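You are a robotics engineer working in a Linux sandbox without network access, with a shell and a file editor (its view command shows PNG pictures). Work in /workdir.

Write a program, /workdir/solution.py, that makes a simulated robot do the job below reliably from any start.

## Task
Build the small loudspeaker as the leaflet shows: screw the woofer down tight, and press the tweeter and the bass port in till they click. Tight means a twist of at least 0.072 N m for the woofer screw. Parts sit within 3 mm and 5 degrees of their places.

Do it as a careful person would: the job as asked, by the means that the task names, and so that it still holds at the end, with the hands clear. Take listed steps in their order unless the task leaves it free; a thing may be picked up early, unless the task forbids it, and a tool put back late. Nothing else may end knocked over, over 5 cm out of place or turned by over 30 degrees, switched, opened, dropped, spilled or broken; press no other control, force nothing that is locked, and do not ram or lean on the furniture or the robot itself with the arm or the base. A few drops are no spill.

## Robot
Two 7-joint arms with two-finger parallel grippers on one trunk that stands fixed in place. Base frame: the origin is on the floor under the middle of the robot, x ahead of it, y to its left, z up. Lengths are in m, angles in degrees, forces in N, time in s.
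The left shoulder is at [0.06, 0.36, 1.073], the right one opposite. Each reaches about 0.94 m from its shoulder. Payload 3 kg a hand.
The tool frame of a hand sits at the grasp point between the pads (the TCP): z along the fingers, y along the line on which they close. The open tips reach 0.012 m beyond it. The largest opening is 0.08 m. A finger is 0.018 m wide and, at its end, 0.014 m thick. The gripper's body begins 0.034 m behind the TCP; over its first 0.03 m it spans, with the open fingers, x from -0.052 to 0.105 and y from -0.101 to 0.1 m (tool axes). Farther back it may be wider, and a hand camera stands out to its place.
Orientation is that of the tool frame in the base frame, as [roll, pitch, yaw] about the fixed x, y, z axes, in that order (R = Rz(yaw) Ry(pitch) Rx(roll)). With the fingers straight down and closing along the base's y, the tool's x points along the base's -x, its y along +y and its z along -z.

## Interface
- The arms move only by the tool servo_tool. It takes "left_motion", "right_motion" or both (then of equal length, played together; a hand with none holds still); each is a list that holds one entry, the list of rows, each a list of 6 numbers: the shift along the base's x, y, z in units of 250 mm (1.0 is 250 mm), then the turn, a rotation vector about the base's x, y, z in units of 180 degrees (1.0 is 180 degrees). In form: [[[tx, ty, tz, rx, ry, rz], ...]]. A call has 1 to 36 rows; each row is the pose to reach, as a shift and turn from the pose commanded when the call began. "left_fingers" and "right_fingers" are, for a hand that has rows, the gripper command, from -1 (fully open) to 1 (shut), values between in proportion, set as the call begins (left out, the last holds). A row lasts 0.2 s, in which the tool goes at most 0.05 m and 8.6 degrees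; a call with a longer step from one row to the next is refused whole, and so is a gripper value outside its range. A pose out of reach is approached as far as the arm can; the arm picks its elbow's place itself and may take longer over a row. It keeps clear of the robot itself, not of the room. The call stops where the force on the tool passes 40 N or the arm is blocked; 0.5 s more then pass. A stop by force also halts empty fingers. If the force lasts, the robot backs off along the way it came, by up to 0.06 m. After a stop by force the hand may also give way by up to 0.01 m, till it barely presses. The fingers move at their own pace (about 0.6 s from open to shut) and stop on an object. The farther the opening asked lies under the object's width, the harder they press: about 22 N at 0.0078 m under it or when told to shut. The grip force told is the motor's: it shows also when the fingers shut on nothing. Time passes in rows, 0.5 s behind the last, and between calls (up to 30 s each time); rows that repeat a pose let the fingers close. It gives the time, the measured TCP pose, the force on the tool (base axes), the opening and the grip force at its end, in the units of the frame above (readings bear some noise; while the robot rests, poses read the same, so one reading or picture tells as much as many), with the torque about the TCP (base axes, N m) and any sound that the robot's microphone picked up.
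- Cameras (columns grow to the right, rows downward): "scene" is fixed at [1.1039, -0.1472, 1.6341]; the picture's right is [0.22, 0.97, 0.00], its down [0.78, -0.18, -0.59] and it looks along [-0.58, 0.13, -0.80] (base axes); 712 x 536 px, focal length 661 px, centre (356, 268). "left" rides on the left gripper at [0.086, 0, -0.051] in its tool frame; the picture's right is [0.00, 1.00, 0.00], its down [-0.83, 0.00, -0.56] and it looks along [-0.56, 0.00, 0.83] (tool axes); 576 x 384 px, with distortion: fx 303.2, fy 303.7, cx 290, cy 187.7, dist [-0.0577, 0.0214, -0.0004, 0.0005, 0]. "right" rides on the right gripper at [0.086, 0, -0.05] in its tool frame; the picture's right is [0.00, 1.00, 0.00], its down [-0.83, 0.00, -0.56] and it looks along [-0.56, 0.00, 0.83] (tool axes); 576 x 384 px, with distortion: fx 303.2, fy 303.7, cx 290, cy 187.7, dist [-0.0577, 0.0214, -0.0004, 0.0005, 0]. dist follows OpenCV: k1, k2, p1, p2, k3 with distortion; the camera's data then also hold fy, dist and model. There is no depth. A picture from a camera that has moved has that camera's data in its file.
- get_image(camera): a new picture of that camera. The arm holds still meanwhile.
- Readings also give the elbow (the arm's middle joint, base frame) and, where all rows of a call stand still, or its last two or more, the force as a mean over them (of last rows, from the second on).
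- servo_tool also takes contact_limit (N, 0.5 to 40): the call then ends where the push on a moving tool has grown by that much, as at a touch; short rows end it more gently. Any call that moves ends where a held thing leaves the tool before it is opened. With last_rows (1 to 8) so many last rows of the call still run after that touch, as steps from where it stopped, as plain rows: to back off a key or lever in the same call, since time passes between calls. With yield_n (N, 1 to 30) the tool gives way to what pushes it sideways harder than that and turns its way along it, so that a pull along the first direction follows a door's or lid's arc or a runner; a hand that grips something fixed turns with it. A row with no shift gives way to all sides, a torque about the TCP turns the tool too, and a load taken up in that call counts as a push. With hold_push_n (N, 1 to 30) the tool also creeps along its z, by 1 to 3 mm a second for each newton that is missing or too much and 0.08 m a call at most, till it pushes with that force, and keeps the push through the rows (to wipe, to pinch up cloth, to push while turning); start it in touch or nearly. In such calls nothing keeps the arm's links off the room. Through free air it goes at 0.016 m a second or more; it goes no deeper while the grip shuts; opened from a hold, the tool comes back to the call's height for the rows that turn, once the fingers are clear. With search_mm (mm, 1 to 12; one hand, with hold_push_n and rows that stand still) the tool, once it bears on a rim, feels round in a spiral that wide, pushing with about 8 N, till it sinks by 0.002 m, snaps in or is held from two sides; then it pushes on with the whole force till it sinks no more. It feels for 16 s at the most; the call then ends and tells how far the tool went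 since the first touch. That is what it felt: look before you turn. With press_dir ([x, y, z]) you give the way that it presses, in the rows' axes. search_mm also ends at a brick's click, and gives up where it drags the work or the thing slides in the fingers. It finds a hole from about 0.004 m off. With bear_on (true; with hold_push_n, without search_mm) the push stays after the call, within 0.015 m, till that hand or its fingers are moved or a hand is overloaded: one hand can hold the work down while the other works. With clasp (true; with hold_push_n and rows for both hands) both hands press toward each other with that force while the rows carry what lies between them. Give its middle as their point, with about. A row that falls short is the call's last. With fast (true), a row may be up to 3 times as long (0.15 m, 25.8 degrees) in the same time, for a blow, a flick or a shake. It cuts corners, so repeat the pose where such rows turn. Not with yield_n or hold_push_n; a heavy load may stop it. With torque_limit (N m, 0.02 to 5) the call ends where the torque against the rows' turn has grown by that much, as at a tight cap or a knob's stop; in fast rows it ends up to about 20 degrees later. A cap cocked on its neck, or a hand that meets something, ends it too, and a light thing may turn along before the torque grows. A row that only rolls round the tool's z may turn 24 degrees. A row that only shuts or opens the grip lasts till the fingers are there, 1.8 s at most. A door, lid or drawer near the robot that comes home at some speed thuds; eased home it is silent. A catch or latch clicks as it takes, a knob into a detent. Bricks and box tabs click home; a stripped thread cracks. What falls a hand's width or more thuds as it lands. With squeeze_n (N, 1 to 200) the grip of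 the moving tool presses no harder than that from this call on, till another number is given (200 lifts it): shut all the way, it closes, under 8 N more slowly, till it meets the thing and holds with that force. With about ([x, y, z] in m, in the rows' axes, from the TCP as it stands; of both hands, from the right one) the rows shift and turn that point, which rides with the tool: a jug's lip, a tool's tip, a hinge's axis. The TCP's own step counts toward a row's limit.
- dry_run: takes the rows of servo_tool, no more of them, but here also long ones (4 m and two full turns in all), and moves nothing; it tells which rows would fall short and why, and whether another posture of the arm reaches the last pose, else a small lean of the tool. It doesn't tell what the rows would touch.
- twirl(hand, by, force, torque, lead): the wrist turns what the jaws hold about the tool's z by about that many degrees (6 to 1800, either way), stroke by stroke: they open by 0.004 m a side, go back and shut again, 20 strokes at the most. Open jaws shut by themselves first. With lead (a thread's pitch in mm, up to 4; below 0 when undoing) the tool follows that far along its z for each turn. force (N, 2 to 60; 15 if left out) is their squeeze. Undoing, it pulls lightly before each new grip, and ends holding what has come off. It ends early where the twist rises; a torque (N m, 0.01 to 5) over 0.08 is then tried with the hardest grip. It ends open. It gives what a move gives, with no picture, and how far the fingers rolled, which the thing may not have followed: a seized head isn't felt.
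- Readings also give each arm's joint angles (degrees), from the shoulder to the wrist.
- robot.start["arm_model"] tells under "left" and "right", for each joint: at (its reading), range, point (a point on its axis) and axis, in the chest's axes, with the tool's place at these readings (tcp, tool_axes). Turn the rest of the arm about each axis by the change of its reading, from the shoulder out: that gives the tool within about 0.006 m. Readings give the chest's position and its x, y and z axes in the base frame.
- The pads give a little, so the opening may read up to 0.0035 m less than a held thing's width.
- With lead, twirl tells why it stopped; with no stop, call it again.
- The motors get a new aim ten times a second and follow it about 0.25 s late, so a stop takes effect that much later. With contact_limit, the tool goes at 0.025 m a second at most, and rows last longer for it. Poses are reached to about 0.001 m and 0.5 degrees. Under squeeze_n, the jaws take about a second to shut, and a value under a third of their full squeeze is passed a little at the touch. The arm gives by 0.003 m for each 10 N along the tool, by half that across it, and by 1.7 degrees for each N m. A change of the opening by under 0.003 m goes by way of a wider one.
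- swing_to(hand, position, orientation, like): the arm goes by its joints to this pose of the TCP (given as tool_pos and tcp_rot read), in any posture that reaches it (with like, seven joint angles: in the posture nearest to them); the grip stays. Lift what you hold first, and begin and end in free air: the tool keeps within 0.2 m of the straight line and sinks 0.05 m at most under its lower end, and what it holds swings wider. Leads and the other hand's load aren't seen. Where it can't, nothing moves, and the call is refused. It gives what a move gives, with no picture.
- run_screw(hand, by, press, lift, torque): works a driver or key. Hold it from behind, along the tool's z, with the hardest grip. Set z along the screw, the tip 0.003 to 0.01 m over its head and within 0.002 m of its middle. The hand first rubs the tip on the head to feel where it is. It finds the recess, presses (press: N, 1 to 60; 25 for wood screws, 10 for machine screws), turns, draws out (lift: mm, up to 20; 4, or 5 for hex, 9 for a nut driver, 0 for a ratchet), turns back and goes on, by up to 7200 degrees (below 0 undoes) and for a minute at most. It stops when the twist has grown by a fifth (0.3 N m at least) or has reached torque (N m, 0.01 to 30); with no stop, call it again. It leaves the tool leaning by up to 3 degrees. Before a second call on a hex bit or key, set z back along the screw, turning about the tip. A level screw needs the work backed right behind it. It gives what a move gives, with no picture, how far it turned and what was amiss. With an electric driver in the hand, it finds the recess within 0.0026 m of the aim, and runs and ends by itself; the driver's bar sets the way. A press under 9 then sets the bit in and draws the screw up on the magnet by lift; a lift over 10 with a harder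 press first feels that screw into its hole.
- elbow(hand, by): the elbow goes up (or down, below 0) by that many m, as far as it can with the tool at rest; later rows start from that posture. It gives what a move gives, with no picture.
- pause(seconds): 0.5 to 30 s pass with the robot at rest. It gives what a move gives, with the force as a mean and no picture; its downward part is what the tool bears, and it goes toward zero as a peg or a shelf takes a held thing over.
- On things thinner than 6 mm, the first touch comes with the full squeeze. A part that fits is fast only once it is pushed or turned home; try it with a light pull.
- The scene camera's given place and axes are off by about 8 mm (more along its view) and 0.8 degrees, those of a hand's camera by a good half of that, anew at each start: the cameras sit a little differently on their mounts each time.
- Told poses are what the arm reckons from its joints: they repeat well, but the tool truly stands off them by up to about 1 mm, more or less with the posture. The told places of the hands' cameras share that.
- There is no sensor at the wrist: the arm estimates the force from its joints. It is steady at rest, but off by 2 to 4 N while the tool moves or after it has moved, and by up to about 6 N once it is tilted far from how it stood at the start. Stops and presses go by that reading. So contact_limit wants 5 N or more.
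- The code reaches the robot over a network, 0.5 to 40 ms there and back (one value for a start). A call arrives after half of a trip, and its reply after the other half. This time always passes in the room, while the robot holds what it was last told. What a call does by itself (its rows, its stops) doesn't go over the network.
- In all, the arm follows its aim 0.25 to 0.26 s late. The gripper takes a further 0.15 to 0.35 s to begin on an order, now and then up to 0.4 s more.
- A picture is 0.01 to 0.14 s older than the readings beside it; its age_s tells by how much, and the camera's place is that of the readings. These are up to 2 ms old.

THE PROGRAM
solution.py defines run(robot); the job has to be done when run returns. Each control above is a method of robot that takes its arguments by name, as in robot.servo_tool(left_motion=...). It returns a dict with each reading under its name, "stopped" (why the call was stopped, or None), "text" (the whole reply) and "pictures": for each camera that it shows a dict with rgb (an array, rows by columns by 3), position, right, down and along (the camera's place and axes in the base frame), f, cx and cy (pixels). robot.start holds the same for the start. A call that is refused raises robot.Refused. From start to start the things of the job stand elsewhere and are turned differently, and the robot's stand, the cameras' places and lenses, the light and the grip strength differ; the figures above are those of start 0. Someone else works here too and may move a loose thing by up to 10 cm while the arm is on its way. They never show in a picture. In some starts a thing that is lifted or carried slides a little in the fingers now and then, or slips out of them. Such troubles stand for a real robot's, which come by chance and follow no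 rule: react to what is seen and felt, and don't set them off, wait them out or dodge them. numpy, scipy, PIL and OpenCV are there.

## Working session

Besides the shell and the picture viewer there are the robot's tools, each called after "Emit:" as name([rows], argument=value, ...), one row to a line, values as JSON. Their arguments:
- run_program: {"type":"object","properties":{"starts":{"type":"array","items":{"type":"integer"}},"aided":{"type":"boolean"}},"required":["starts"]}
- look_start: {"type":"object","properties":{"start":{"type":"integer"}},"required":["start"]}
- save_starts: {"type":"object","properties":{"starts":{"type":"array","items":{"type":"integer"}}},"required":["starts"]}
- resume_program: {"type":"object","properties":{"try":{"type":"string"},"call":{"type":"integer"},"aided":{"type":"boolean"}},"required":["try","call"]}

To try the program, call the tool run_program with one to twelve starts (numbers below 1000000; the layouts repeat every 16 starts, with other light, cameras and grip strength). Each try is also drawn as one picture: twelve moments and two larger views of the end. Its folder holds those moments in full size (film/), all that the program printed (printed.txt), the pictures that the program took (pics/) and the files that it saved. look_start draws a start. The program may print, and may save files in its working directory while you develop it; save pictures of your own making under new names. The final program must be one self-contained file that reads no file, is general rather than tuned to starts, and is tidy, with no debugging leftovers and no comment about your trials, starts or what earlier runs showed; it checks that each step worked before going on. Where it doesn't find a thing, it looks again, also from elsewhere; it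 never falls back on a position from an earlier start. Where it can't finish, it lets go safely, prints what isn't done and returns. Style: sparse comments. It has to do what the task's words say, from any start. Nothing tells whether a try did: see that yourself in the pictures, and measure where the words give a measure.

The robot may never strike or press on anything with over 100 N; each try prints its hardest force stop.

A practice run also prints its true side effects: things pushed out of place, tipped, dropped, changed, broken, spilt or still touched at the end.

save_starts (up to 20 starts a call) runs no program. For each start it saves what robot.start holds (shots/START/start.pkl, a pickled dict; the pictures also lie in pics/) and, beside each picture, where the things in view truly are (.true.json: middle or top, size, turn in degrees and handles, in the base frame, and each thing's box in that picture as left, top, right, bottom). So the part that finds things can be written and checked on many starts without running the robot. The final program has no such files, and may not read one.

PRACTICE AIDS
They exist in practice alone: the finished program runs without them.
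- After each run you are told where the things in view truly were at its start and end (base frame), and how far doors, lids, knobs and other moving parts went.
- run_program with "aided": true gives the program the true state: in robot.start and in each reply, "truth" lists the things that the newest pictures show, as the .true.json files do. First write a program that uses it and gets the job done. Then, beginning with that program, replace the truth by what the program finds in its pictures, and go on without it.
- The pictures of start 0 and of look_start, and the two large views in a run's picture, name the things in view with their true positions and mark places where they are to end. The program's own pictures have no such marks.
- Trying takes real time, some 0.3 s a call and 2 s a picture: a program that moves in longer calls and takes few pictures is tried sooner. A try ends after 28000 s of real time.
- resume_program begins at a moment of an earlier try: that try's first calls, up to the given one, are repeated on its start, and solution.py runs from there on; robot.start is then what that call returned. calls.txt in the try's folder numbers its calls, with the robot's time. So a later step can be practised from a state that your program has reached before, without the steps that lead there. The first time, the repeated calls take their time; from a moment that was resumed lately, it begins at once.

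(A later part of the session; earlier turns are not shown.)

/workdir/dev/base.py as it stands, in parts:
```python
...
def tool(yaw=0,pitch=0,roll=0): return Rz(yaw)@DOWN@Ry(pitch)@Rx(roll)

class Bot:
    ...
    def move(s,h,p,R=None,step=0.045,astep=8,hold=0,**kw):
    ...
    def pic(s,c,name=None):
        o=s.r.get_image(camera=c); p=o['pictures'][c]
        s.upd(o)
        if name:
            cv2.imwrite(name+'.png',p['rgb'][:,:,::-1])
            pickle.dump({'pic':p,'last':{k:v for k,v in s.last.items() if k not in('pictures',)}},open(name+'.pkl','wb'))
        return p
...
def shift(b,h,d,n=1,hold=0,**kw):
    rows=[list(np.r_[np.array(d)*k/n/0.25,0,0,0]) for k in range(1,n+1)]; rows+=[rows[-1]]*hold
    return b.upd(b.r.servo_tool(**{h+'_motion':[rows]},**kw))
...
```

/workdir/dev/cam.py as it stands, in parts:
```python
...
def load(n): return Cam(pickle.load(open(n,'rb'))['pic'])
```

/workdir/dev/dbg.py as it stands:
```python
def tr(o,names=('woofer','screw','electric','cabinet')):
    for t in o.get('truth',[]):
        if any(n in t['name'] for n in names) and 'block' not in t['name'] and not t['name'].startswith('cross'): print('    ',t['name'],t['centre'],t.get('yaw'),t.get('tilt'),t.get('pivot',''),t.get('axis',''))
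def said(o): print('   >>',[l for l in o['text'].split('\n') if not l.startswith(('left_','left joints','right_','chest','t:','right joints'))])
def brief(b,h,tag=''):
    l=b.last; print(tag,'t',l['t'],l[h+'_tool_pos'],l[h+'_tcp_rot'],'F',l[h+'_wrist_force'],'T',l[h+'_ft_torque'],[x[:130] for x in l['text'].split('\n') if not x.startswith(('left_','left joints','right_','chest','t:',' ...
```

View /workdir/pics/m.png

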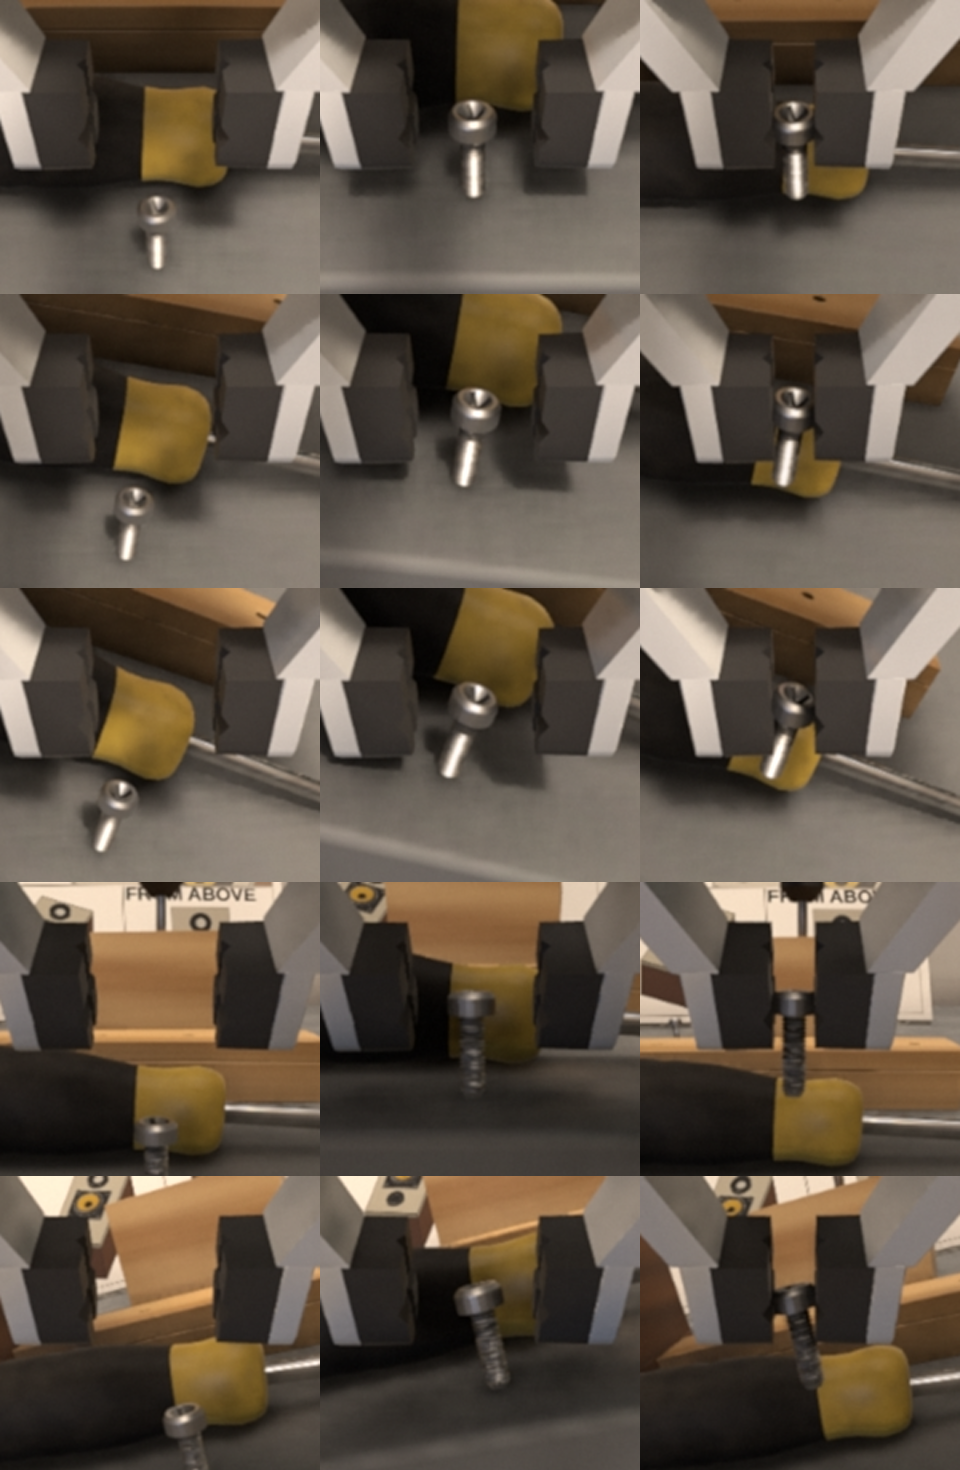

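```bash
cd /workdir; python - <<'EOF'
import pickle,numpy as np
st=pickle.load(open('shots/1/start.pkl','rb'))
for h in ('right','left'):
    m=st['arm_model'][h]
    for k,v in m.items(): print(h,k,np.round(np.array(v,float),3).tolist())
print([k for k in st])
print(st['text'][-900:] if 'text' in st else '')
EOF
grep -h -o "pos \[[^]]*\] rot \[[^]]*\].* q \[[^]]*\]" runs/*/printed.txt | sed 's/F \[.*q/q/' | awk 'NR%3==0' | head -30
```

```text
right at [5.54, 4.99, 2.57, 107.62, -0.24, 67.41, 8.22]
right range [[-164.0, 164.0], [-99.0, 99.0], [-164.0, 164.0], [6.0, 174.0], [-164.0, 164.0], [-33.0, 179.0], [-209.0, 119.0]]
right point [[0.06, -0.36, 0.0], [0.06, -0.36, 0.0], [0.087, -0.357, 0.315], [0.169, -0.346, 0.308], [0.551, -0.291, 0.236], [0.551, -0.291, 0.236], [0.638, -0.278, 0.129]]
right axis [[0.0, 0.0, 1.0], [-0.097, 0.995, 0.0], [0.087, 0.008, 0.996], [-0.141, 0.99, 0.004], [0.914, 0.132, -0.384], [-0.143, 0.99, 0.0], [-0.0, 0.0, -1.0]]
right slides [0.0, 0.0, 0.0, 0.0, 0.0, 0.0, 0.0]
right tcp [0.638, -0.278, 0.029]
right tool_axes [[-1.0, 0.0, 0.0], [0.0, 1.0, 0.0], [-0.0, 0.0, -1.0]]
left at [6.16, -7.88, 6.13, 131.87, 0.99, 55.95, 11.58]
left range [[-164.0, 164.0], [-99.0, 99.0], [-164.0, 164.0], [6.0, 174.0], [-164.0, 164.0], [-33.0, 179.0], [-209.0, 119.0]]
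left point [[0.06, 0.36, 0.0], [0.06, 0.36, 0.0], [0.017, 0.365, 0.313], [0.097, 0.347, 0.324], [0.453, 0.272, 0.178], [0.453, 0.272, 0.178], [0.54, 0.254, 0.071]]
left axis [[0.0, 0.0, -1.0], [0.107, 0.994, 0.0], [0.136, -0.015, -0.99], [0.212, 0.977, 0.015], [-0.812, 0.168, 0.56], [0.202, 0.979, 0.0], [-0.0, -0.0, 1.0]]
left slides [0.0, 0.0, 0.0, 0.0, 0.0, 0.0, 0.0]
left tcp [0.54, 0.254, -0.029]
left tool_axes [[-1.0, 0.002, -0.0], [0.002, 1.0, 0.0], [0.0, 0.0, -1.0]]
['stopped', 'text', 't', 'left_tool_pos', 'left_tcp_rot', 'left_wrist_force', 'left_ft_torque', 'left_grip_width', 'left_grasp_force', 'left_joint angles', 'left_elbow', 'right_tool_pos', 'right_tcp_rot', 'right_wrist_force', 'right_ft_torque', 'right_grip_width', 'right_grasp_force', 'right_joint angles', 'right_elbow', 'chest position', 'chest axes', 'pictures', 'arm_model']
t: 0.0
left_tool_pos: [0.5396, 0.2541, 1.0438]
left_tcp_rot: [-180.0, 0.0, 179.9]
left_wrist_force: [0.0, 0.0, 0.0]
left_ft_torque: [0.0, 0.0, 0.0]
left_grip_width: 0.0799
left_grasp_force: 0.1
left_joint angles: [6.2, -7.9, 6.1, 131.9, 1.0, 55.9, 11.6]
left_elbow: [0.0969, 0.347, 1.397]
right_tool_pos: [0.638, -0.2787, 1.1022]
right_tcp_rot: [-180.0, 0.0, -180.0]
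right_wrist_force: [0.0, 0.0, 0.0]
right_ft_torque: [0.0, 0.0, 0.0]
right_grip_width: 0.0799
right_grasp_force: 0.0
right_joint angles: [5.5, 5.0, 2.6, 107.6, -0.2, 67.4, 8.2]
right_elbow: [0.1691, -0.346, 1.381]
chest position: [-0.0001, 0.0002, 1.0731]
chest axes: [[1.0, -0.0002, 0.0], [0.0002, 1.0, 0.0], [0.0, 0.0, 1.0]]
pos [0.5984, -0.0113, 0.9406] rot [179.9, -34.2, -179.9] q [19.9, 45.4, 11.9, 69.6, 8.3, 95.5, 29.2]
pos [0.5655, -0.17, 0.8169] rot [-179.8, 19.9, -90.0] q [12.6, 23.9, 6.8, 130.1, 40.6, 25.0, -108.3]
pos [0.4049, -0.0206, 0.7822] rot [180.0, 0.0, 180.0] q [29.0, 24.2, 12.9, 138.5, -16.8, 18.6, 56.8]
pos [0.5552, -0.0123, 0.8481] rot [180.0, -0.1, 156.1] q [24.0, 28.6, 11.2, 115.0, -8.7, 37.2, 64.7]
pos [0.7359, 0.0588, 1.0034] rot [-179.8, 0.3, -157.2] q [30.2, 62.8, 5.4, 29.7, -5.0, 87.3, 10.1]
pos [0.7644, 0.0711, 0.9303] rot [-179.9, -0.1, -154.0] q [18.0, 48.1, 6.7, 66.8, -5.3, 65.3, 50.6]
pos [0.5653, -0.3882, 0.8761] rot [179.8, 39.7, -89.9] q [-5.8, 18.3, -8.2, 127.2, 50.0, 58.6, -140.2]
pos [0.5661, -0.1392, 0.9458] rot [-179.8, -0.3, 119.9] q [27.2, 38.1, 22.4, 84.7, -15.5, 60.6, -7.1]
pos [0.5662, -0.1391, 0.9426] rot [-179.8, -0.3, 119.9] q [27.2, 38.3, 22.3, 84.8, -15.6, 60.3, -7.1]
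pos [0.5664, -0.1391, 0.9421] rot [-179.8, -0.2, 119.9] q [27.2, 38.4, 22.3, 84.8, -15.6, 60.2, -7.1]
pos [0.567, -0.1388, 0.9426] rot [179.7, 0.0, 154.1] q [31.9, 37.3, 16.3, 85.1, -11.7, 59.4, 25.1]
pos [0.5668, -0.139, 0.9413] rot [179.7, -0.1, 154.1] q [31.9, 37.4, 16.3, 85.1, -11.7, 59.3, 25.1]
pos [0.5661, -0.1393, 0.9435] rot [179.7, 0.0, 154.4] q [31.9, 37.2, 16.3, 85.1, -11.6, 59.5, 25.4]
pos [0.5661, -0.1396, 0.9414] rot [179.8, 0.0, 154.4] q [31.9, 37.3, 16.2, 85.2, -11.6, 59.2, 25.4]
pos [0.565, -0.1365, 0.9435] rot [179.5, 0.3, 88.4] q [23.6, 38.2, 26.6, 86.5, -19.0, 59.3, -36.7]
pos [0.6965, -0.0265, 0.7934] rot [178.6, 0.5, -89.8] q [11.5, 54.0, 20.6, 81.1, -20.5, 49.7, -52.3]
pos [0.7344, -0.0264, 0.773] rot [179.9, 0.1, -90.0] q [13.5, 62.1, 19.0, 68.6, -21.0, 52.6, -54.2]
pos [0.5871, -0.043, 0.8637] rot [179.7, 0.2, -90.3] q [6.7, 30.4, 25.3, 112.3, -18.5, 41.5, -46.7]
pos [0.5862, -0.0435, 1.04] rot [179.8, 0.1, 160.0] q [24.0, 22.2, 15.9, 93.8, -6.8, 64.9, 21.6]
pos [0.5854, -0.0441, 1.0316] rot [179.9, 0.0, 160.0] q [24.0, 22.6, 15.8, 94.4, -6.8, 63.9, 21.7]
pos [0.5857, -0.0438, 1.0286] rot [180.0, 0.4, 160.0] q [24.0, 22.6, 15.8, 95.1, -6.9, 62.9, 21.8]
pos [0.7222, 0.1273, 0.9419] rot [-179.5, 0.1, 80.9] q [8.3, 35.4, 13.8, 87.8, -9.1, 58.4, -74.7]
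pos [0.5226, 0.1631, 0.7759] rot [-179.5, -2.9, -90.7] q [34.9, 52.2, 17.0, 86.1, -21.8, 46.9, -28.0]
```

```bash
mkdir -p /workdir/src; cd /workdir; cat > src/a_geometry.py <<'EOF'
"""Builds the small loudspeaker: woofer, its four screws, tweeter and bass port."""
import itertools
from dataclasses import dataclass, field, replace

import cv2
import numpy as np
from scipy.optimize import least_squares
from scipy.spatial.transform import Rotation

MM = 0.001
UP = np.array([0.0, 0.0, 1.0])
DOWN = np.diag([-1.0, 1.0, -1.0])


class Trouble(Exception):
    """A step that did not work."""


# ---------------------------------------------------------------- shapes

def turn(yaw=0.0, pitch=0.0, roll=0.0):
    return Rotation.from_euler('ZYX', [yaw, pitch, roll], degrees=True).as_matrix()


def axes(pose):
    """Tool axes of poses given as x, y, z, yaw, pitch, roll; all angles nil is straight down."""
    return Rotation.from_euler('ZYX', np.asarray(pose)[..., 3:], degrees=True).as_matrix() @ DOWN


def shifted(pose, by):
    return pose + np.concatenate([by, np.zeros(np.shape(by))], -1)


def length(v):
    return np.linalg.norm(v, axis=-1)


@dataclass
class Solid:
    """An upright box or cylinder in a thing's frame."""
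    middle: np.ndarray
    half: np.ndarray
    round: bool

    def distance(self, points):
        x, y, z = np.abs(points - self.middle).T
        q = [np.hypot(x, y) - self.half[0]] if self.round else [x - self.half[0], y - self.half[1]]
        q = np.array(q + [z - self.half[2]])
        return np.sqrt((np.maximum(q, 0) ** 2).sum(0)) + np.minimum(q.max(0), 0)

    def surface(self, gap=8 * MM):
        a, b, c = (np.linspace(-h, h, int(2 * h / gap) + 2) for h in self.half)
        if self.round:
            angles = np.linspace(0, 2 * np.pi, 3 * len(a) + 2, endpoint=False)
            ring = self.half[0] * np.c_[np.cos(angles), np.sin(angles)]
        else:
            ring = [(x, y) for x in a for y in b if x in a[[0, -1]] or y in b[[0, -1]]]
        return self.middle + [(x, y, z) for x, y in ring for z in c]


def box(x, y, low, high, at=(0, 0)):
    return Solid(np.array([*at, (low + high) / 2]) * MM, np.array([x, y, high - low]) * MM / 2, False)


def cylinder(across, low, high):
    return replace(box(across, across, low, high), round=True)


SOLIDS = {
    'cabinet': [box(110, 200, 0, 100)],
    'woofer': [cylinder(38, 0, 16), cylinder(48, 16, 34), box(74, 74, 34, 38), cylinder(58, 38, 46)],
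    'tweeter': [cylinder(28, 0, 13), cylinder(42, 13, 25)],
    'port': [cylinder(25, 0, 60), cylinder(36, 60, 65)],
    'screw': [cylinder(4, 0, 16), cylinder(8.5, 16, 20)],
    'driver': [cylinder(6, 0, 70), cylinder(22, 70, 86), box(16, 52, 96, 108), box(42, 42, 86, 220)],
    'stand': [box(105, 70, 0, 70)],
    'block': [box(144, 36, 0, 24)],
    'hand driver': [box(108, 34, 0, 31), box(100, 8, 8, 20, (100, 0))],
    'rack': [box(118, 222, 0, 18), box(118, 206, 18, 140)],
    'leaflet': [box(426, 300, -320, 0, (0, 150))],
    'table': [box(1400, 2000, -60, 0)],
    'wall': [box(4000, 1000, -1000, 1000, (0, 500))],
}


@dataclass(eq=False)
class Thing:
    kind: str
    p: np.ndarray
    R: np.ndarray = field(default_factory=turn)

    def world(self, points):
        return np.asarray(points) @ self.R.T + self.p

    def distance(self, points):
        local = (points - self.p) @ self.R
        return np.min([solid.distance(local) for solid in SOLIDS[self.kind]], 0)

    def surface(self):
        return self.world(np.vstack([solid.surface() for solid in SOLIDS[self.kind]]))

    def bounds(self):
        signs = np.array(list(itertools.product((-1, 1), repeat=3)))
        corners = self.world(np.vstack([s.middle + signs * s.half for s in SOLIDS[self.kind]]))
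        return corners.min(0), corners.max(0)

    def within(self, p, R):
        """The same thing, told in the frame p, R."""
        return Thing(self.kind, (self.p - p) @ R, R.T @ self.R)

    def carried(self, p, R):
        return Thing(self.kind, R @ self.p + p, R @ self.R)

    @property
    def yaw(self):
        return np.degrees(np.arctan2(self.R[1, 0], self.R[0, 0]))

    @property
    def tilt(self):
        return np.degrees(np.arccos(np.clip(self.R[2, 2], -1, 1)))


def clearance(balls, things, far=0.02):
    """Least gap between sets of balls (..., n, 4) and the things."""
    flat = balls.reshape(-1, 4)
    x, y, z, r = np.ascontiguousarray(flat.T)
    reach = r + far
    gap = np.full(len(flat), far)
    for thing in things:
        low, high = thing.bounds()
        near = np.flatnonzero((z - reach < high[2]) & (x + reach > low[0]) & (x - reach < high[0])
                              & (y + reach > low[1]) & (y - reach < high[1]))
        if len(near):
            gap[near] = np.minimum(gap[near], thing.distance(flat[near, :3]) - r[near])
    return gap.reshape(balls.shape[:-1]).min(-1)


def as_balls(points, radius=0.0):
    return np.concatenate([points, np.broadcast_to(radius, points.shape[:-1])[..., None]], -1)


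def posed(balls, poses):
    """Balls of the tool frame at each of the poses."""
    poses = np.atleast_2d(poses)
    return as_balls(balls[:, :3] @ axes(poses).transpose(0, 2, 1) + poses[:, None, :3], balls[:, 3])


def hand_balls(opening):
    w = opening / 2 / MM
    rods = [((6, w + 3, 9), (6, w + 3, -3), 3), ((6, w + 11, 9), (6, w + 11, -3), 3),
            ((5, w + 12, -8), (5, w + 20, -24), 6), ((5, w + 20, -24), (5, w + 20, -32), 6),
            ((12, 4, -43), (12, 94, -43), 8), ((12, 92, -50), (15, 92, -106), 11)]
    rods = [(np.multiply(a, s), np.multiply(b, s), r) for a, b, r in rods
            for s in itertools.product((-1, 1), (-1, 1), (1,))]
    rods += [((0, -78, -62), (0, 78, -62), 25), ((0, -76, -92), (0, 76, -92), 28),
             ((0, 0, -140), (0, 0, -220), 52), ((0, 45, -132), (0, 70, -132), 25),
             ((30, 0, -84), (80, 0, -70), 12)]
    for y in (-9, 9):
        rods += [((-44, y, -54), (-44, y, -80), 8), ((-44, y, -54), (-26, y, -54), 8),
                 ((80, y, -64), (94, y, -54), 7), ((94, y, -54), (105, y, -70), 7)]
    balls = []
    for a, b, r in rods:
        count = int(length(np.subtract(a, b)) / max(r * 0.8, 4)) + 2
        balls.append(as_balls(np.linspace(a, b, count), r))
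    return np.vstack(balls) * MM


# ---------------------------------------------------------------- kinematics

class Chain:
    def __init__(self, model, chest):
        self.rest = np.radians(model['at'])
        self.limits = np.radians(model['range']) + np.radians([4, -4])
        self.limits[3, 0] = np.radians(38)
        self.points = np.array(model['point']) + chest
        self.axes = np.array(model['axis']) / length(model['axis'])[:, None]
        self.tcp = np.array(model['tcp']) + chest
        self.R = np.array(model['tool_axes']).T

    def forward(self, q):
        R, t = np.tile(np.eye(3), (len(q), 1, 1)), np.zeros((len(q), 3))
        points, hinges = [], []
        for j, (point, axis) in enumerate(zip(self.points, self.axes)):
            points.append(R @ point + t)
            hinges.append(R @ axis)
            R = R @ Rotation.from_rotvec(np.outer(q[:, j] - self.rest[j], axis)).as_matrix()
            t = points[-1] - R @ point
        return R @ self.tcp + t, R @ self.R, np.stack(points, 1), np.stack(hinges, 1)

    def solve(self, poses, q, pose):
        """Joints that the arm takes on its way from q at pose to each of the poses, and which it reaches."""
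        q = np.tile(q, (len(poses), 1))
        for share in np.minimum(np.arange(1, 25) / 14, 1):
            aim = pose + (poses - pose) * share
            p, R, points, hinges = self.forward(q)
            error = np.c_[aim[:, :3] - p, 0.3 * Rotation.from_matrix(axes(aim) @ R.transpose(0, 2, 1)).as_rotvec()]
            J = np.concatenate([np.cross(hinges, p[:, None] - points), 0.3 * hinges], 2)
            step = (J @ np.linalg.solve(J.transpose(0, 2, 1) @ J + 3e-4 * np.eye(6), error[..., None]))[..., 0]
            step *= np.minimum(1, 0.5 / np.abs(step).max(1).clip(1e-9))[:, None]
            q = np.clip(q + step, *self.limits.T)
        return q, length(error) < 0.7 * MM

    def balls(self, q):
        _, _, points, hinges = self.forward(q)
        wrist, side = points[:, 5], hinges[:, 5]
        back = hinges[:, 4] * np.sign((hinges[:, 4] * (points[:, 3] - wrist)).sum(1))[:, None]
        spots = [(0, 0, 55), (50, 0, 55), (85, 0, 50), (90, 70, 45), (70, 140, 45), (20, 210, 65), (0, 280, 65)]
        centres = [wrist + (a * side + b * back) * MM for a, b, _ in spots] + [points[:, 3], points[:, 2]]
        return as_balls(np.stack(centres, 1), np.array([r for *_, r in spots] + [85, 85]) * MM)
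EOF
cat > dev/tw.py <<'EOF'
import sys,json,pickle,time,glob
import numpy as np
def load_src(*names):
    g={'__name__':'sol'}
    import types; m=types.ModuleType('sol'); sys.modules['sol']=m
    src=''.join(open(f).read() for f in sorted(glob.glob('/workdir/src/*.py')) if not names or f.split('/')[-1][0] in names)
    open('/tmp/sol_cat.py','w').write(src)
    exec(compile(src,'/tmp/sol_cat.py','exec'),m.__dict__); return m
def truth(s):
    seen={}
    for c in ['scene','left','right']:
        for t in json.load(open(f'/workdir/shots/{s}/pics/000_{c}.true.json'))['things']:
            seen[(t['name'],tuple(t['centre']))]=t
    return list(seen.values())
SH={5:.1,6:.1,7:.05,10:.1,13:.1}
KIND={'loudspeaker cabinet':'cabinet','woofer':'woofer','tweeter':'tweeter','bass port':'port','woofer screw':'screw','yellow screwdriver block':'stand','woofer screw block':'block','cross screwdriver':'hand driver','loudspeaker leaflet':'leaflet','electric cross screwdriver':'driver'}
def world(S,s):
    sh=SH.get(s%16,0); W=[]
    for t in truth(s%16):
        k=KIND.get(t['name'])
        if not k: continue
        p=np.array([*t['centre'][:2],0.73]); R=S.turn(t['yaw'])
        if k=='driver': p[2]=0.736
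        if k=='hand driver': p=p-R[:,0]*0.048
        if k=='leaflet':
            W.append(S.Thing('wall',p+[0,0.15,0])); p=p-R[:,1]*0.0965; R=R@S.turn(0,0,150)
        W.append(S.Thing(k,p,R))
    have={t.kind for t in W}
    if 'block' not in have: W.append(S.Thing('block',np.array([.715,-.027+sh,.73])))
    if 'hand driver' not in have: W.append(S.Thing('hand driver',np.array([.692,-.1+sh,.73])))
    W+=[S.Thing('rack',np.array([.933,-.012+sh,.73])),S.Thing('table',np.array([1.025,0,.73]))]
    return W
EOF
python - <<'EOF'
import sys; sys.path.insert(0,'dev')
from tw import *
S=load_src('a')
print(len(S.hand_balls(0.02)))
W=world(S,1); L=[t for t in W if t.kind=='leaflet'][0]
print(L.p,L.R, L.bounds())
for P in ([0.633,0.24,0.73],[0.633,0.3,0.8],[0.633,0.39,0.99],[0.633,0.39,1.02],[0.633,0.3,0.9]): print(P,L.distance(np.array([P])))
st=pickle.load(open('shots/1/start.pkl','rb'))
ch=S.Chain(st['arm_model']['right'],np.array(st['chest position']))
p0=np.r_[st['right_tool_pos'],0,0,0]
for pose in ([0.719,-0.137,0.753,90,0,0],[0.719,-0.137,0.753,90,0,-20],[0.719,-0.137,0.753,90,-30,0],[0.384,-0.053,0.8,90,0,0],[0.52,0.163,0.776,90,0,0],[0.41,0.141,0.7565,0,0,0],[0.5655,-0.17,0.8169,90,-20,0]):
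    q,ok=ch.solve(np.array([pose],float),np.radians(st['right_joint angles']),p0); print(pose,np.degrees(q).round(1),ok)
t=time.time(); ch.solve(np.tile(pose,(500,1)).astype(float),ch.rest,p0); print(time.time()-t)
EOF
```

```text
238
[0.6397315  0.24573507 0.73      ] [[ 0.99756405  0.06041088  0.03487824]
 [ 0.06975647 -0.86391581 -0.49878203]
 [ 0.          0.5        -0.8660254 ]] (array([ 0.41608932, -0.0282978 ,  0.73      ]), array([0.87033591, 0.42020345, 1.15712813]))
[0.633, 0.24, 0.73] [0.00262577]
[0.633, 0.3, 0.8] [0.01228699]
[0.633, 0.39, 0.99] [-0.00496059]
[0.633, 0.39, 1.02] [0.0033389]
[0.633, 0.3, 0.9] [-0.03771301]
[0.719, -0.137, 0.753, 90, 0, 0] [[  7.4  53.   13.1  88.2 -16.1  40.7 -62.2]] [ True]
[0.719, -0.137, 0.753, 90, 0, -20] [[ 12.2  49.1   4.6 100.7 -38.3  13.7 -39.4]] [ True]
[0.719, -0.137, 0.753, 90, -30, 0] [[-12.1  57.1  30.6  93.9   9.1  30.4 -92.7]] [ True]
[0.384, -0.053, 0.8, 90, 0, 0] [[ 24.6  17.7  15.8 146.3 -16.2  17.3 -34.8]] [ True]
[0.52, 0.163, 0.776, 90, 0, 0] [[ 32.5  51.4  19.1  88.8 -21.8  43.4 -29.1]] [ True]
[0.41, 0.141, 0.7565, 0, 0, 0] [[ 42.8  41.1  11.8 110.8 -15.8  29.6  65.5]] [ True]
[0.5655, -0.17, 0.8169, 90, -20, 0] [[ -4.9  25.6  23.2 131.4  26.7  21.4 -99. ]] [ True]
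0.06375312805175781
```

```bash
cd /workdir; sed -i "s/'leaflet': \[box(426, 300, -320, 0, (0, 150))\]/'leaflet': [box(426, 308, -200, 0, (0, 154))]/" src/a_geometry.py; sed -i 's/S.turn(0,0,150)/S.turn(0,0,60)/' dev/tw.py
cat > dev/e11.py <<'EOF'
def T(b,S):
    for t in b.last['truth']:
        if t['name']=='woofer screw' and np.hypot(*(np.array(t['centre'][:2])-S))<0.03: return t['centre'],t.get('tilt')
def fine(b,h,p,R):
    for i in range(3):
        b.move(h,p,R)
        if np.linalg.norm(b.pose(h)[0]-p)<0.00025: break
def run(robot):
    b=Bot(robot); h='right'; R=tool(135)
    H=np.array([0.586,-0.043])
    b.move(h,[0.719,-0.137,0.90],tool(90)); b.move(h,[*H,0.89],R); fine(b,h,np.r_[H,0.864],R); b.pic(h,'hole'); print(T(b,H),b.pose(h)[0])
    for ax,d in ((0,0),(0,.7),(0,-.7),(0,1.2),(0,-1.2),(1,1.2),(1,-1.2),(0,1.7),(0,-1.7),(1,1.7),(1,-1.7),(0,2.3),(0,-2.3)):
        p=np.r_[H,0.863]+R[:,ax]*d/1000
        fine(b,h,p,R); p0=b.pose(h)[0]; f0=b.last['right_wrist_force']
        o=shift(b,h,[0,0,-0.007],7,contact_limit=5)
        print(ax,d,'start',((p0-np.r_[H,0])@R*1000).round(1),'end',((b.pose(h)[0]-np.r_[H,0])@R*1000).round(1),np.round(np.array(b.last['right_wrist_force'])-f0,1),T(b,H),bool(o['stopped']))
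        b.pic(h,f'in{ax}_{d}')
        shift(b,h,[0,0,0.007],4)
EOF
cat dev/base.py dev/dbg.py dev/e11.py > solution.py
```

```text
(no output)
```

Emit:
resume_program(try="010_start1", call=19, aided=true)

```text
start 1: the program ran to its end; ended at 100 s after 79 calls; force stops 0; side effects: nearfield screw is still touched; picture: runs/026_start1/film.png
truly, at the start (base frame, m): loudspeaker cabinet middle [0.555, -0.012, 0.78], turned 0.0 degrees; woofer middle [0.42, 0.03, 0.753], turned -175.0 degrees; woofer screw middle [0.341, -0.01, 0.74], turned -177.0 degrees; woofer screw middle [0.631, 0.127, 0.74], turned -6.0 degrees; woofer screw middle [0.843, -0.062, 0.74], turned 62.0 degrees; woofer screw middle [0.719, -0.137, 0.74], turned -67.0 degrees; tweeter middle [0.52, 0.165, 0.742], turned -166.0 degrees; bass port middle [0.384, -0.053, 0.762], turned -177.0 degrees; loudspeaker leaflet middle [0.633, 0.342, 0.863], turned 4.0 degrees; electric cross screwdriver middle [0.722, 0.127, 0.889], turned -9.0 degrees; way bar (green end pushed in: it drives in; red: o middle [0.721, 0.123, 0.838], slid to 0.005 (shut -0.005, open 0.005); electric cross screwdriver shaft middle [0.722, 0.128, 0.785], turned to -0.0 degrees (shut 0.0, open 360.0); yellow screwdriver block middle [0.722, 0.128, 0.765], turned -9.0 degrees; cross screwdriver middle [0.74, -0.1, 0.745], turned 0.0 degrees; woofer screw block middle [0.715, -0.027, 0.742], turned 0.0 degrees; driver valve middle [0.899, -0.092, 0.786], turned -115.0 degrees
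truly, at the end (base frame, m): loudspeaker cabinet middle [0.555, -0.012, 0.78], turned 0.0 degrees; woofer middle [0.555, -0.012, 0.819], turned 180.0 degrees; woofer screw middle [0.341, -0.01, 0.74], turned -177.0 degrees; woofer screw middle [0.631, 0.127, 0.74], turned -6.0 degrees; woofer screw middle [0.843, -0.062, 0.74], turned 62.0 degrees; woofer screw middle [0.585, -0.041, 0.85], turned -22.0 degrees; tweeter middle [0.52, 0.165, 0.742], turned -166.0 degrees; bass port middle [0.384, -0.053, 0.762], turned -177.0 degrees; woofer screw block middle [0.715, -0.027, 0.742], turned 0.0 degrees; cross screwdriver middle [0.74, -0.1, 0.745], turned 0.0 degrees; way bar (green end pushed in: it drives in; red: o middle [0.721, 0.123, 0.838], slid to 0.005 (shut -0.005, open 0.005); electric cross screwdriver middle [0.722, 0.127, 0.889], turned -9.0 degrees; electric cross screwdriver shaft middle [0.722, 0.128, 0.785], turned to -0.0 degrees (shut 0.0, open 360.0); yellow screwdriver block middle [0.722, 0.128, 0.765], turned -9.0 degrees; loudspeaker leaflet middle [0.633, 0.342, 0.863], turned 4.0 degrees; power valve middle [0.899, -0.012, 0.804], turned -130.0 degrees
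truly, parts that move: way bar (green end pushed in: it drives in; red: o slides from -5 (shut) to 5 (open) mm: 5 at the start, 5 to 5 on the way, 5 at the end; electric cross screwdriver shaft turns from 0 (shut) to 360 (open) degrees: -0 at the start, -0 to -0 on the way, -0 at the end
([0.586, -0.043, 0.846], 1) [ 0.5854 -0.0427  0.8637]
0 0 start [-1.000e-01 -0.000e+00 -8.626e+02] end [-4.00e-01 -0.00e+00 -8.56e+02] [ 0.4 -0.4  3. ] ([0.586, -0.043, 0.839], 1) False
0 0.7 start [ 7.000e-01 -0.000e+00 -8.632e+02] end [ 8.000e-01 -5.000e-01 -8.573e+02] [ 0.5 -0.4  3.1] ([0.588, -0.044, 0.84], 1) False
0 -0.7 start [-1.40e+00  1.00e-01 -8.64e+02] end [-1.100e+00 -1.000e-01 -8.568e+02] [2.  1.3 0.2] ([0.586, -0.043, 0.84], 1) False
0 1.2 start [ 1.100e+00 -4.000e-01 -8.637e+02] end [ 7.00e-01 -4.00e-01 -8.57e+02] [-0.1 -0.9  1.7] ([0.588, -0.044, 0.84], 1) True
0 -1.2 start [  -1.5   -0.9 -862.6] end [  -1.3   -0.9 -855.7] [-0.6  0.9  2. ] ([0.586, -0.042, 0.838], 1) False
1 1.2 start [ 4.000e-01  1.300e+00 -8.635e+02] end [-3.0e-01  1.4e+00 -8.6e+02] [1.7 2.5 0.3] ([0.586, -0.044, 0.843], 1) True
1 -1.2 start [ 6.000e-01 -1.500e+00 -8.632e+02] end [ 3.000e-01 -1.400e+00 -8.572e+02] [ 0.6 -1.   3.1] ([0.588, -0.043, 0.84], 1) True
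0 1.7 start [ 1.700e+00  1.000e-01 -8.632e+02] end [ 1.300e+00 -1.000e-01 -8.599e+02] [ 1.2 -4.1  0. ] ([0.588, -0.045, 0.843], 1) True
0 -1.7 start [-1.800e+00 -3.000e-01 -8.629e+02] end [-1.700e+00 -4.000e-01 -8.566e+02] [-0.2  0.4  3.2] ([0.586, -0.042, 0.839], 1) False
1 1.7 start [-1.000e-01  8.000e-01 -8.628e+02] end [-4.000e-01  1.200e+00 -8.571e+02] [-0.2  0.8 -0.1] ([0.585, -0.044, 0.84], 1) True
1 -1.7 start [-2.00e-01 -1.80e+00 -8.63e+02] end [-3.000e-01 -1.600e+00 -8.602e+02] [0.  0.7 1.9] ([0.588, -0.042, 0.843], 0) True
0 2.3 start [ 2.200e+00  2.000e-01 -8.622e+02] end [ 2.100e+00  1.000e-01 -8.601e+02] [-1.3  1.1 -2.5] ([0.588, -0.045, 0.843], 1) True
0 -2.3 start [-3.000e+00 -4.000e-01 -8.635e+02] end [-3.000e+00 -5.000e-01 -8.601e+02] [-0.8  0.2 -1.5] ([0.585, -0.041, 0.843], 1) True
```

```bash
cd /workdir; sed -i "s/box(74, 74, 34, 38), cylinder(58, 38, 46)/box(74, 74, 34, 37), cylinder(58, 37, 46)/" src/a_geometry.py; cat > src/b_planning.py <<'EOF'


# ---------------------------------------------------------------- planning

@dataclass
class Grip:
    """Where the fingers take a kind of thing (mm) and how far the hand may lean (degrees)."""
    point: tuple
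    width: float
    opening: float
    depths: tuple
    pitch: float
    skew: float
    across: tuple = ()


GRIPS = {
    'woofer': Grip((0, 0, 42), 58, 76, (8.5,), 0, 0),
    'tweeter': Grip((0, 0, 19), 42, 58, (5,), 30, 8),
    'port': Grip((0, 0, 62), 36, 52, (3,), 30, 8),
    'screw': Grip((0, 0, 18), 8.5, 20, (5, 7.5), 50, 24),
    'driver': Grip((0, 0, 194), 42, 64, (0,), 0, 0, (0, 90)),
    'block': Grip((0, 0, 17), 36, 50, (5,), 30, 0, (0,)),
    'cabinet': Grip((0, -90, 94), 20, 32, (5,), 20, 0, (0,)),
}
SAFE = 4 * MM
HOVER = np.array([0, 0, 0.03])
EYE = np.array([0.086, 0.0, -0.05])


def grid(*ranges):
    return np.array(list(itertools.product(*ranges)), float)


def effort(poses):
    return (poses[:, 4] / 40) ** 2 + (poses[:, 5] / 16) ** 2


def grasps(thing):
    """Poses from which the fingers can close on a thing, and what speaks against each."""
    grip = GRIPS[thing.kind]
    pitches = [p for p in range(-40, 51, 5) if abs(p) <= grip.pitch]
    rolls = [r for r in range(-24, 25, 8) if abs(r) <= grip.skew]
    yaws = [a + b for a in grip.across for b in (0, 180)] or range(0, 360, 10)
    rows = grid(grip.depths, np.add(yaws, thing.yaw), pitches, rolls)
    poses = np.c_[np.zeros((len(rows), 3)), rows[:, 1:]]
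    poses[:, :3] = thing.world(np.array(grip.point) * MM) - axes(poses)[:, :, 2] * rows[:, :1] * MM
    return poses, effort(poses) + 0.2 * (rows[:, 0] - grip.depths[0])


def choose(arms, poses, costs, balls, things, table, watch=None, count=1):
    """The best of the poses that an arm reaches without touching anything: (arm, pose) pairs."""
    order = np.argsort(costs, kind='stable')
    found = []
    for start in range(0, len(order), 400):
        chunk = order[start:start + 400]
        if len(found) >= count and costs[chunk[0]] > found[count - 1][0]:
            break
        for sparse in (7, 1):
            placed = posed(balls[::sparse], poses[chunk])
            gap = np.minimum(clearance(placed, things, 0.012), clearance(placed, [table]) + 2.5 * MM)
            chunk, gap = chunk[gap >= SAFE], gap[gap >= SAFE]
            if not len(chunk):
                break
        if len(chunk) and watch is not None:
            eyes = posed(as_balls(EYE[None]), shifted(poses[chunk], HOVER))[:, 0, :3]
            seen = clearance(as_balls(np.linspace(watch, eyes, 24, axis=1)), things) > 3 * MM
            chunk, gap = chunk[seen], gap[seen]
        for arm in arms if len(chunk) else ():
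            own = arm.unwound(poses[chunk])
            strain = arm.strain(own, things + [table])
            total = costs[chunk] + (0.012 - gap) / (3 * MM) + strain + np.abs(own[:, 3] - arm.pose[3]) / 600
            found += [(t, arm, pose) for t, pose in zip(total, own) if np.isfinite(t)]
        found.sort(key=lambda entry: entry[0])
    return [entry[1:] for entry in found[:count]]


def between(a, b, step=0.01, degrees=4.0):
    count = int(max(length(b[:3] - a[:3]) / step, np.abs(b[3:] - a[3:]).max() / degrees)) + 1
    return np.linspace(a, b, count + 1)[1:]


def route(arm, goal, balls, things):
    """Corners of the lowest free way to a pose: straight up, across, straight down."""
    start = arm.pose
    middle = (start + goal) / 2
    toward = arm.chain.points[0] - middle[:3]
    detours = [[], [shifted(middle, toward * [0.2, 0.2, 0]) * [1, 1, 1, 1, 0, 0]],
               [shifted(start, toward * [0.25, 0.25, 0])], [shifted(goal, toward * [0.25, 0.25, 0])]]
    for detour in detours:
        for height in np.arange(min(start[2], goal[2]), 1.26, 0.015):
            corners = [np.r_[c[:2], max(c[2], height), c[3:]] for c in (start, *detour, goal)]
            way = np.vstack([between(a, b) for a, b in zip(corners, corners[1:])])
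            if clearance(posed(balls, way), things).min() < 0.012:
                continue
            if np.isfinite(arm.strain(np.vstack([corners, way[::3]]), things)).all():
                return corners + [goal]
    raise Trouble('no free way for the %s arm' % arm.side)
EOF
cat > src/c_arm.py <<'EOF'


# ---------------------------------------------------------------- the arms

class Arm:
    def __init__(self, robot, side, readings):
        self.robot, self.side, self.readings = robot, side, readings
        self.sign = 1 if side == 'left' else -1
        self.chain = Chain(robot.start['arm_model'][side], np.array(robot.start['chest position']))

    def read(self, name):
        return np.array(self.readings['%s_%s' % (self.side, name)], float)

    @property
    def pose(self):
        R = Rotation.from_euler('xyz', self.read('tcp_rot'), degrees=True).as_matrix()
        angles = Rotation.from_matrix(R @ DOWN).as_euler('ZYX', degrees=True)
        return self.unwound(np.r_[self.read('tool_pos'), angles])

    @property
    def joints(self):
        return np.radians(self.read('joint angles'))

    def unwound(self, poses):
        """The same poses with the yaw inside the wrist's range."""
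        poses = np.array(poses, float)
        low = -180 - 85 * self.sign
        poses[..., 3] = (poses[..., 3] - low) % 360 + low
        return poses

    def strain(self, poses, things):
        """How awkward each pose is; infinite where it is out of reach or the arm would touch."""
        q, reached = self.chain.solve(poses, self.joints, self.pose)
        spare = np.degrees(np.minimum(q - self.chain.limits[:, 0], self.chain.limits[:, 1] - q)).min(1)
        bend = np.degrees(np.abs(q[:, 5]))
        gap = clearance(self.chain.balls(q), things, 0.03)
        cost = np.maximum(0, 12 - spare) / 8 + np.maximum(0, 20 - bend) / 8 + (0.03 - gap) / 0.015
        cost += np.maximum(0, 0.1 - self.sign * poses[:, 1]) * 2 + 0.3 * (self.sign > 0)
        return np.where(reached & (gap > SAFE), cost, np.inf)
EOF
cat > dev/t1.py <<'EOF'
import sys; sys.path.insert(0,'/workdir/dev')
from tw import *
S=load_src('a','b','c')
class R: pass
def setup(s):
    r=R(); r.start=pickle.load(open(f'/workdir/shots/{s}/start.pkl','rb')); rd=dict(r.start)
    return [S.Arm(r,h,rd) for h in ('right','left')],world(S,s)
def plan(arms,t,W,count=1):
    table=[x for x in W if x.kind=='table'][0]; g=S.GRIPS[t.kind]
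    return S.choose(arms,*S.grasps(t),S.hand_balls(g.opening/1000),[x for x in W if x is not t and x is not table],table,watch=t.world(np.array(g.point)/1000),count=count)
def fmt(r): return '---' if not r else r[0][0].side[0]+str(r[0][1][3:].round().astype(int).tolist())
if __name__=='__main__':
  for s in range(16):
    arms,W=setup(s); t0=time.time(); get=lambda k:[t for t in W if t.kind==k]
    out=[f'woofer {fmt(plan(arms,get("woofer")[0],W))}']
    wf=get('woofer')[0]; cab=get('cabinet')[0]; wf.p=cab.p+[0,0,.066]; wf.R=cab.R
    left=get('screw')
    while left:
        for t in left:
            r=plan(arms,t,W)
            if r: out.append(f'{t.p[:2]} {fmt(r)}'); W.remove(t); left.remove(t); break
        else:
            for t in left:
                ok=[k for k in ('cabinet','port','tweeter','block','driver','hand driver') if plan(arms,t,[x for x in W if x.kind!=k and not(k=='cabinet' and x is wf)])]
                out.append(f'BLOCKED {t.p[:2]} {ok}')
            for t in left: W.remove(t)
            break
    for k in ('driver','tweeter','port'): out.append(f'{k} {fmt(plan(arms,get(k)[0],[x for x in W if not(k=="port" and x.kind=="tweeter")]))}')
    print(s,round(time.time()-t0,1),' | '.join(out),flush=True)
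EOF
python dev/t1.py
```

```text
0 1.6 woofer r[4, 0, 0] | [ 0.566 -0.139] r[-76, 35, 0] | [0.489 0.136] r[86, -5, -8] | [ 0.482 -0.067] r[180, 45, 0] | BLOCKED [0.629 0.003] ['cabinet'] | driver l[26, 0, 0] | tweeter r[-22, -5, 0] | port r[-2, 0, 0]
1 0.9 woofer r[-5, 0, 0] | [ 0.341 -0.01 ] r[93, 10, 0] | [0.631 0.127] r[214, 5, 16] | [ 0.843 -0.062] r[-18, -20, 16] | [ 0.719 -0.137] r[-87, 10, 0] | driver l[-9, 0, 0] | tweeter l[-56, 5, 0] | port r[3, 5, 0]
2 1.5 woofer r[-5, 0, 0] | [ 0.602 -0.134] r[-81, 40, 0] | [0.513 0.121] r[115, 35, 0] | [ 0.809 -0.039] r[-9, -15, 0] | BLOCKED [0.64  0.066] ['cabinet'] | driver l[-7, 0, 0] | tweeter l[-37, 10, 0] | port r[-4, -5, -8]
3 0.8 woofer l[-71, 0, 0] | [ 0.365 -0.05 ] r[25, -15, 0] | [0.61  0.133] r[3, 0, -8] | [ 0.607 -0.142] r[-2, 15, 0] | [0.628 0.029] r[190, -10, -8] | driver l[-17, 0, 0] | tweeter l[1, 10, 0] | port r[3, 0, 0]
4 1.3 woofer r[-4, 0, 0] | [0.447 0.144] r[67, 15, 0] | [0.596 0.128] r[109, 30, 0] | [ 0.545 -0.137] r[-87, 40, 0] | [ 0.811 -0.063] r[-3, -10, 0] | driver l[23, 0, 0] | tweeter r[15, 10, 0] | port l[-32, 5, 0]
5 2.3 woofer r[6, 0, 0] | [0.789 0.166] l[-43, -5, -24] | [0.552 0.251] l[88, 25, -8] | BLOCKED [0.469 0.103] ['cabinet', 'port'] | BLOCKED [0.664 0.109] ['cabinet'] | driver l[-16, 0, 0] | tweeter r[-42, 0, 0] | port l[-5, 5, 0]
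6 1.1 woofer r[2, 0, 0] | [0.548 0.261] l[-61, 5, 0] | [ 0.683 -0.043] r[-67, 0, 0] | [0.814 0.095] l[-144, 35, 0] | [ 0.597 -0.057] r[101, -30, 0] | driver l[0, 0, 0] | tweeter l[-29, 15, 0] | port r[4, 0, 0]
7 1.3 woofer r[1, 0, 0] | [0.84  0.074] l[-11, -25, 24] | [ 0.485 -0.104] r[-71, 25, 0] | [0.594 0.17 ] l[33, 25, -16] | [ 0.597 -0.085] r[-87, 40, 0] | driver l[6, 0, 0] | tweeter r[10, 0, 0] | port l[-11, 5, 0]
8 1.4 woofer r[-4, 0, 0] | [ 0.651 -0.151] r[105, -5, 0] | [0.514 0.113] r[-37, -15, -8] | [0.76  0.016] r[88, -15, 0] | BLOCKED [0.642 0.065] ['cabinet'] | driver l[8, 0, 0] | tweeter l[-7, 5, 0] | port r[-3, -5, -8]
9 1.9 woofer r[-2, 0, 0] | [0.545 0.124] r[114, 35, 0] | [0.839 0.025] r[-3, -25, 16] | [0.482 0.031] r[185, 40, 0] | BLOCKED [0.659 0.009] ['cabinet'] | driver l[13, 0, 0] | tweeter l[-58, 5, 0] | port r[3, 5, 0]
10 2.7 woofer r[-5, 0, 0] | [0.63  0.207] r[13, -10, -8] | BLOCKED [0.445 0.031] ['cabinet', 'port'] | BLOCKED [0.629 0.052] ['cabinet', 'block', 'driver'] | BLOCKED [0.711 0.105] ['block'] | driver l[8, 0, 0] | tweeter l[-53, 5, 0] | port r[0, 0, 0]
11 1.2 woofer r[-30, 0, 0] | [ 0.657 -0.141] r[87, 0, 0] | [ 0.498 -0.153] r[106, -25, 0] | [0.799 0.06 ] r[1, -20, 8] | [ 0.706 -0.063] r[91, -5, 8] | driver l[28, 0, 0] | tweeter l[0, 15, 0] | port r[3, 5, 0]
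12 1.1 woofer r[4, 0, 0] | [ 0.478 -0.149] r[102, -25, 0] | [0.642 0.115] r[200, 5, 16] | [ 0.8   -0.043] r[-16, -10, 0] | [0.559 0.108] l[54, 35, -24] | driver l[-13, 0, 0] | tweeter r[3, 0, 0] | port r[-32, -5, 0]
13 1.4 woofer r[0, 0, 0] | [0.349 0.063] r[-5, 5, 0] | [0.643 0.216] l[-57, -30, -8] | [0.453 0.177] r[95, 15, 0] | [0.789 0.109] l[-126, 40, -8] | driver l[-21, 0, 0] | tweeter l[-58, 5, 0] | port r[4, 0, 0]
14 3.5 woofer r[3, 0, 0] | [0.478 0.179] l[-52, 15, 0] | [0.458 0.038] r[138, 35, 0] | [ 0.653 -0.137] r[-83, 20, 0] | BLOCKED [0.823 0.057] ['block', 'driver'] | driver l[-4, 0, 0] | tweeter l[-5, 10, 0] | port l[57, 0, 0]
15 1.2 woofer r[3, 0, 0] | [0.825 0.045] r[-11, -20, 16] | [0.6   0.146] l[-153, -20, 0] | [0.54  0.161] l[-64, -5, -8] | [0.742 0.017] r[81, 0, 0] | driver l[-6, 0, 0] | tweeter l[-49, 10, 0] | port r[2, 5, 0]
```

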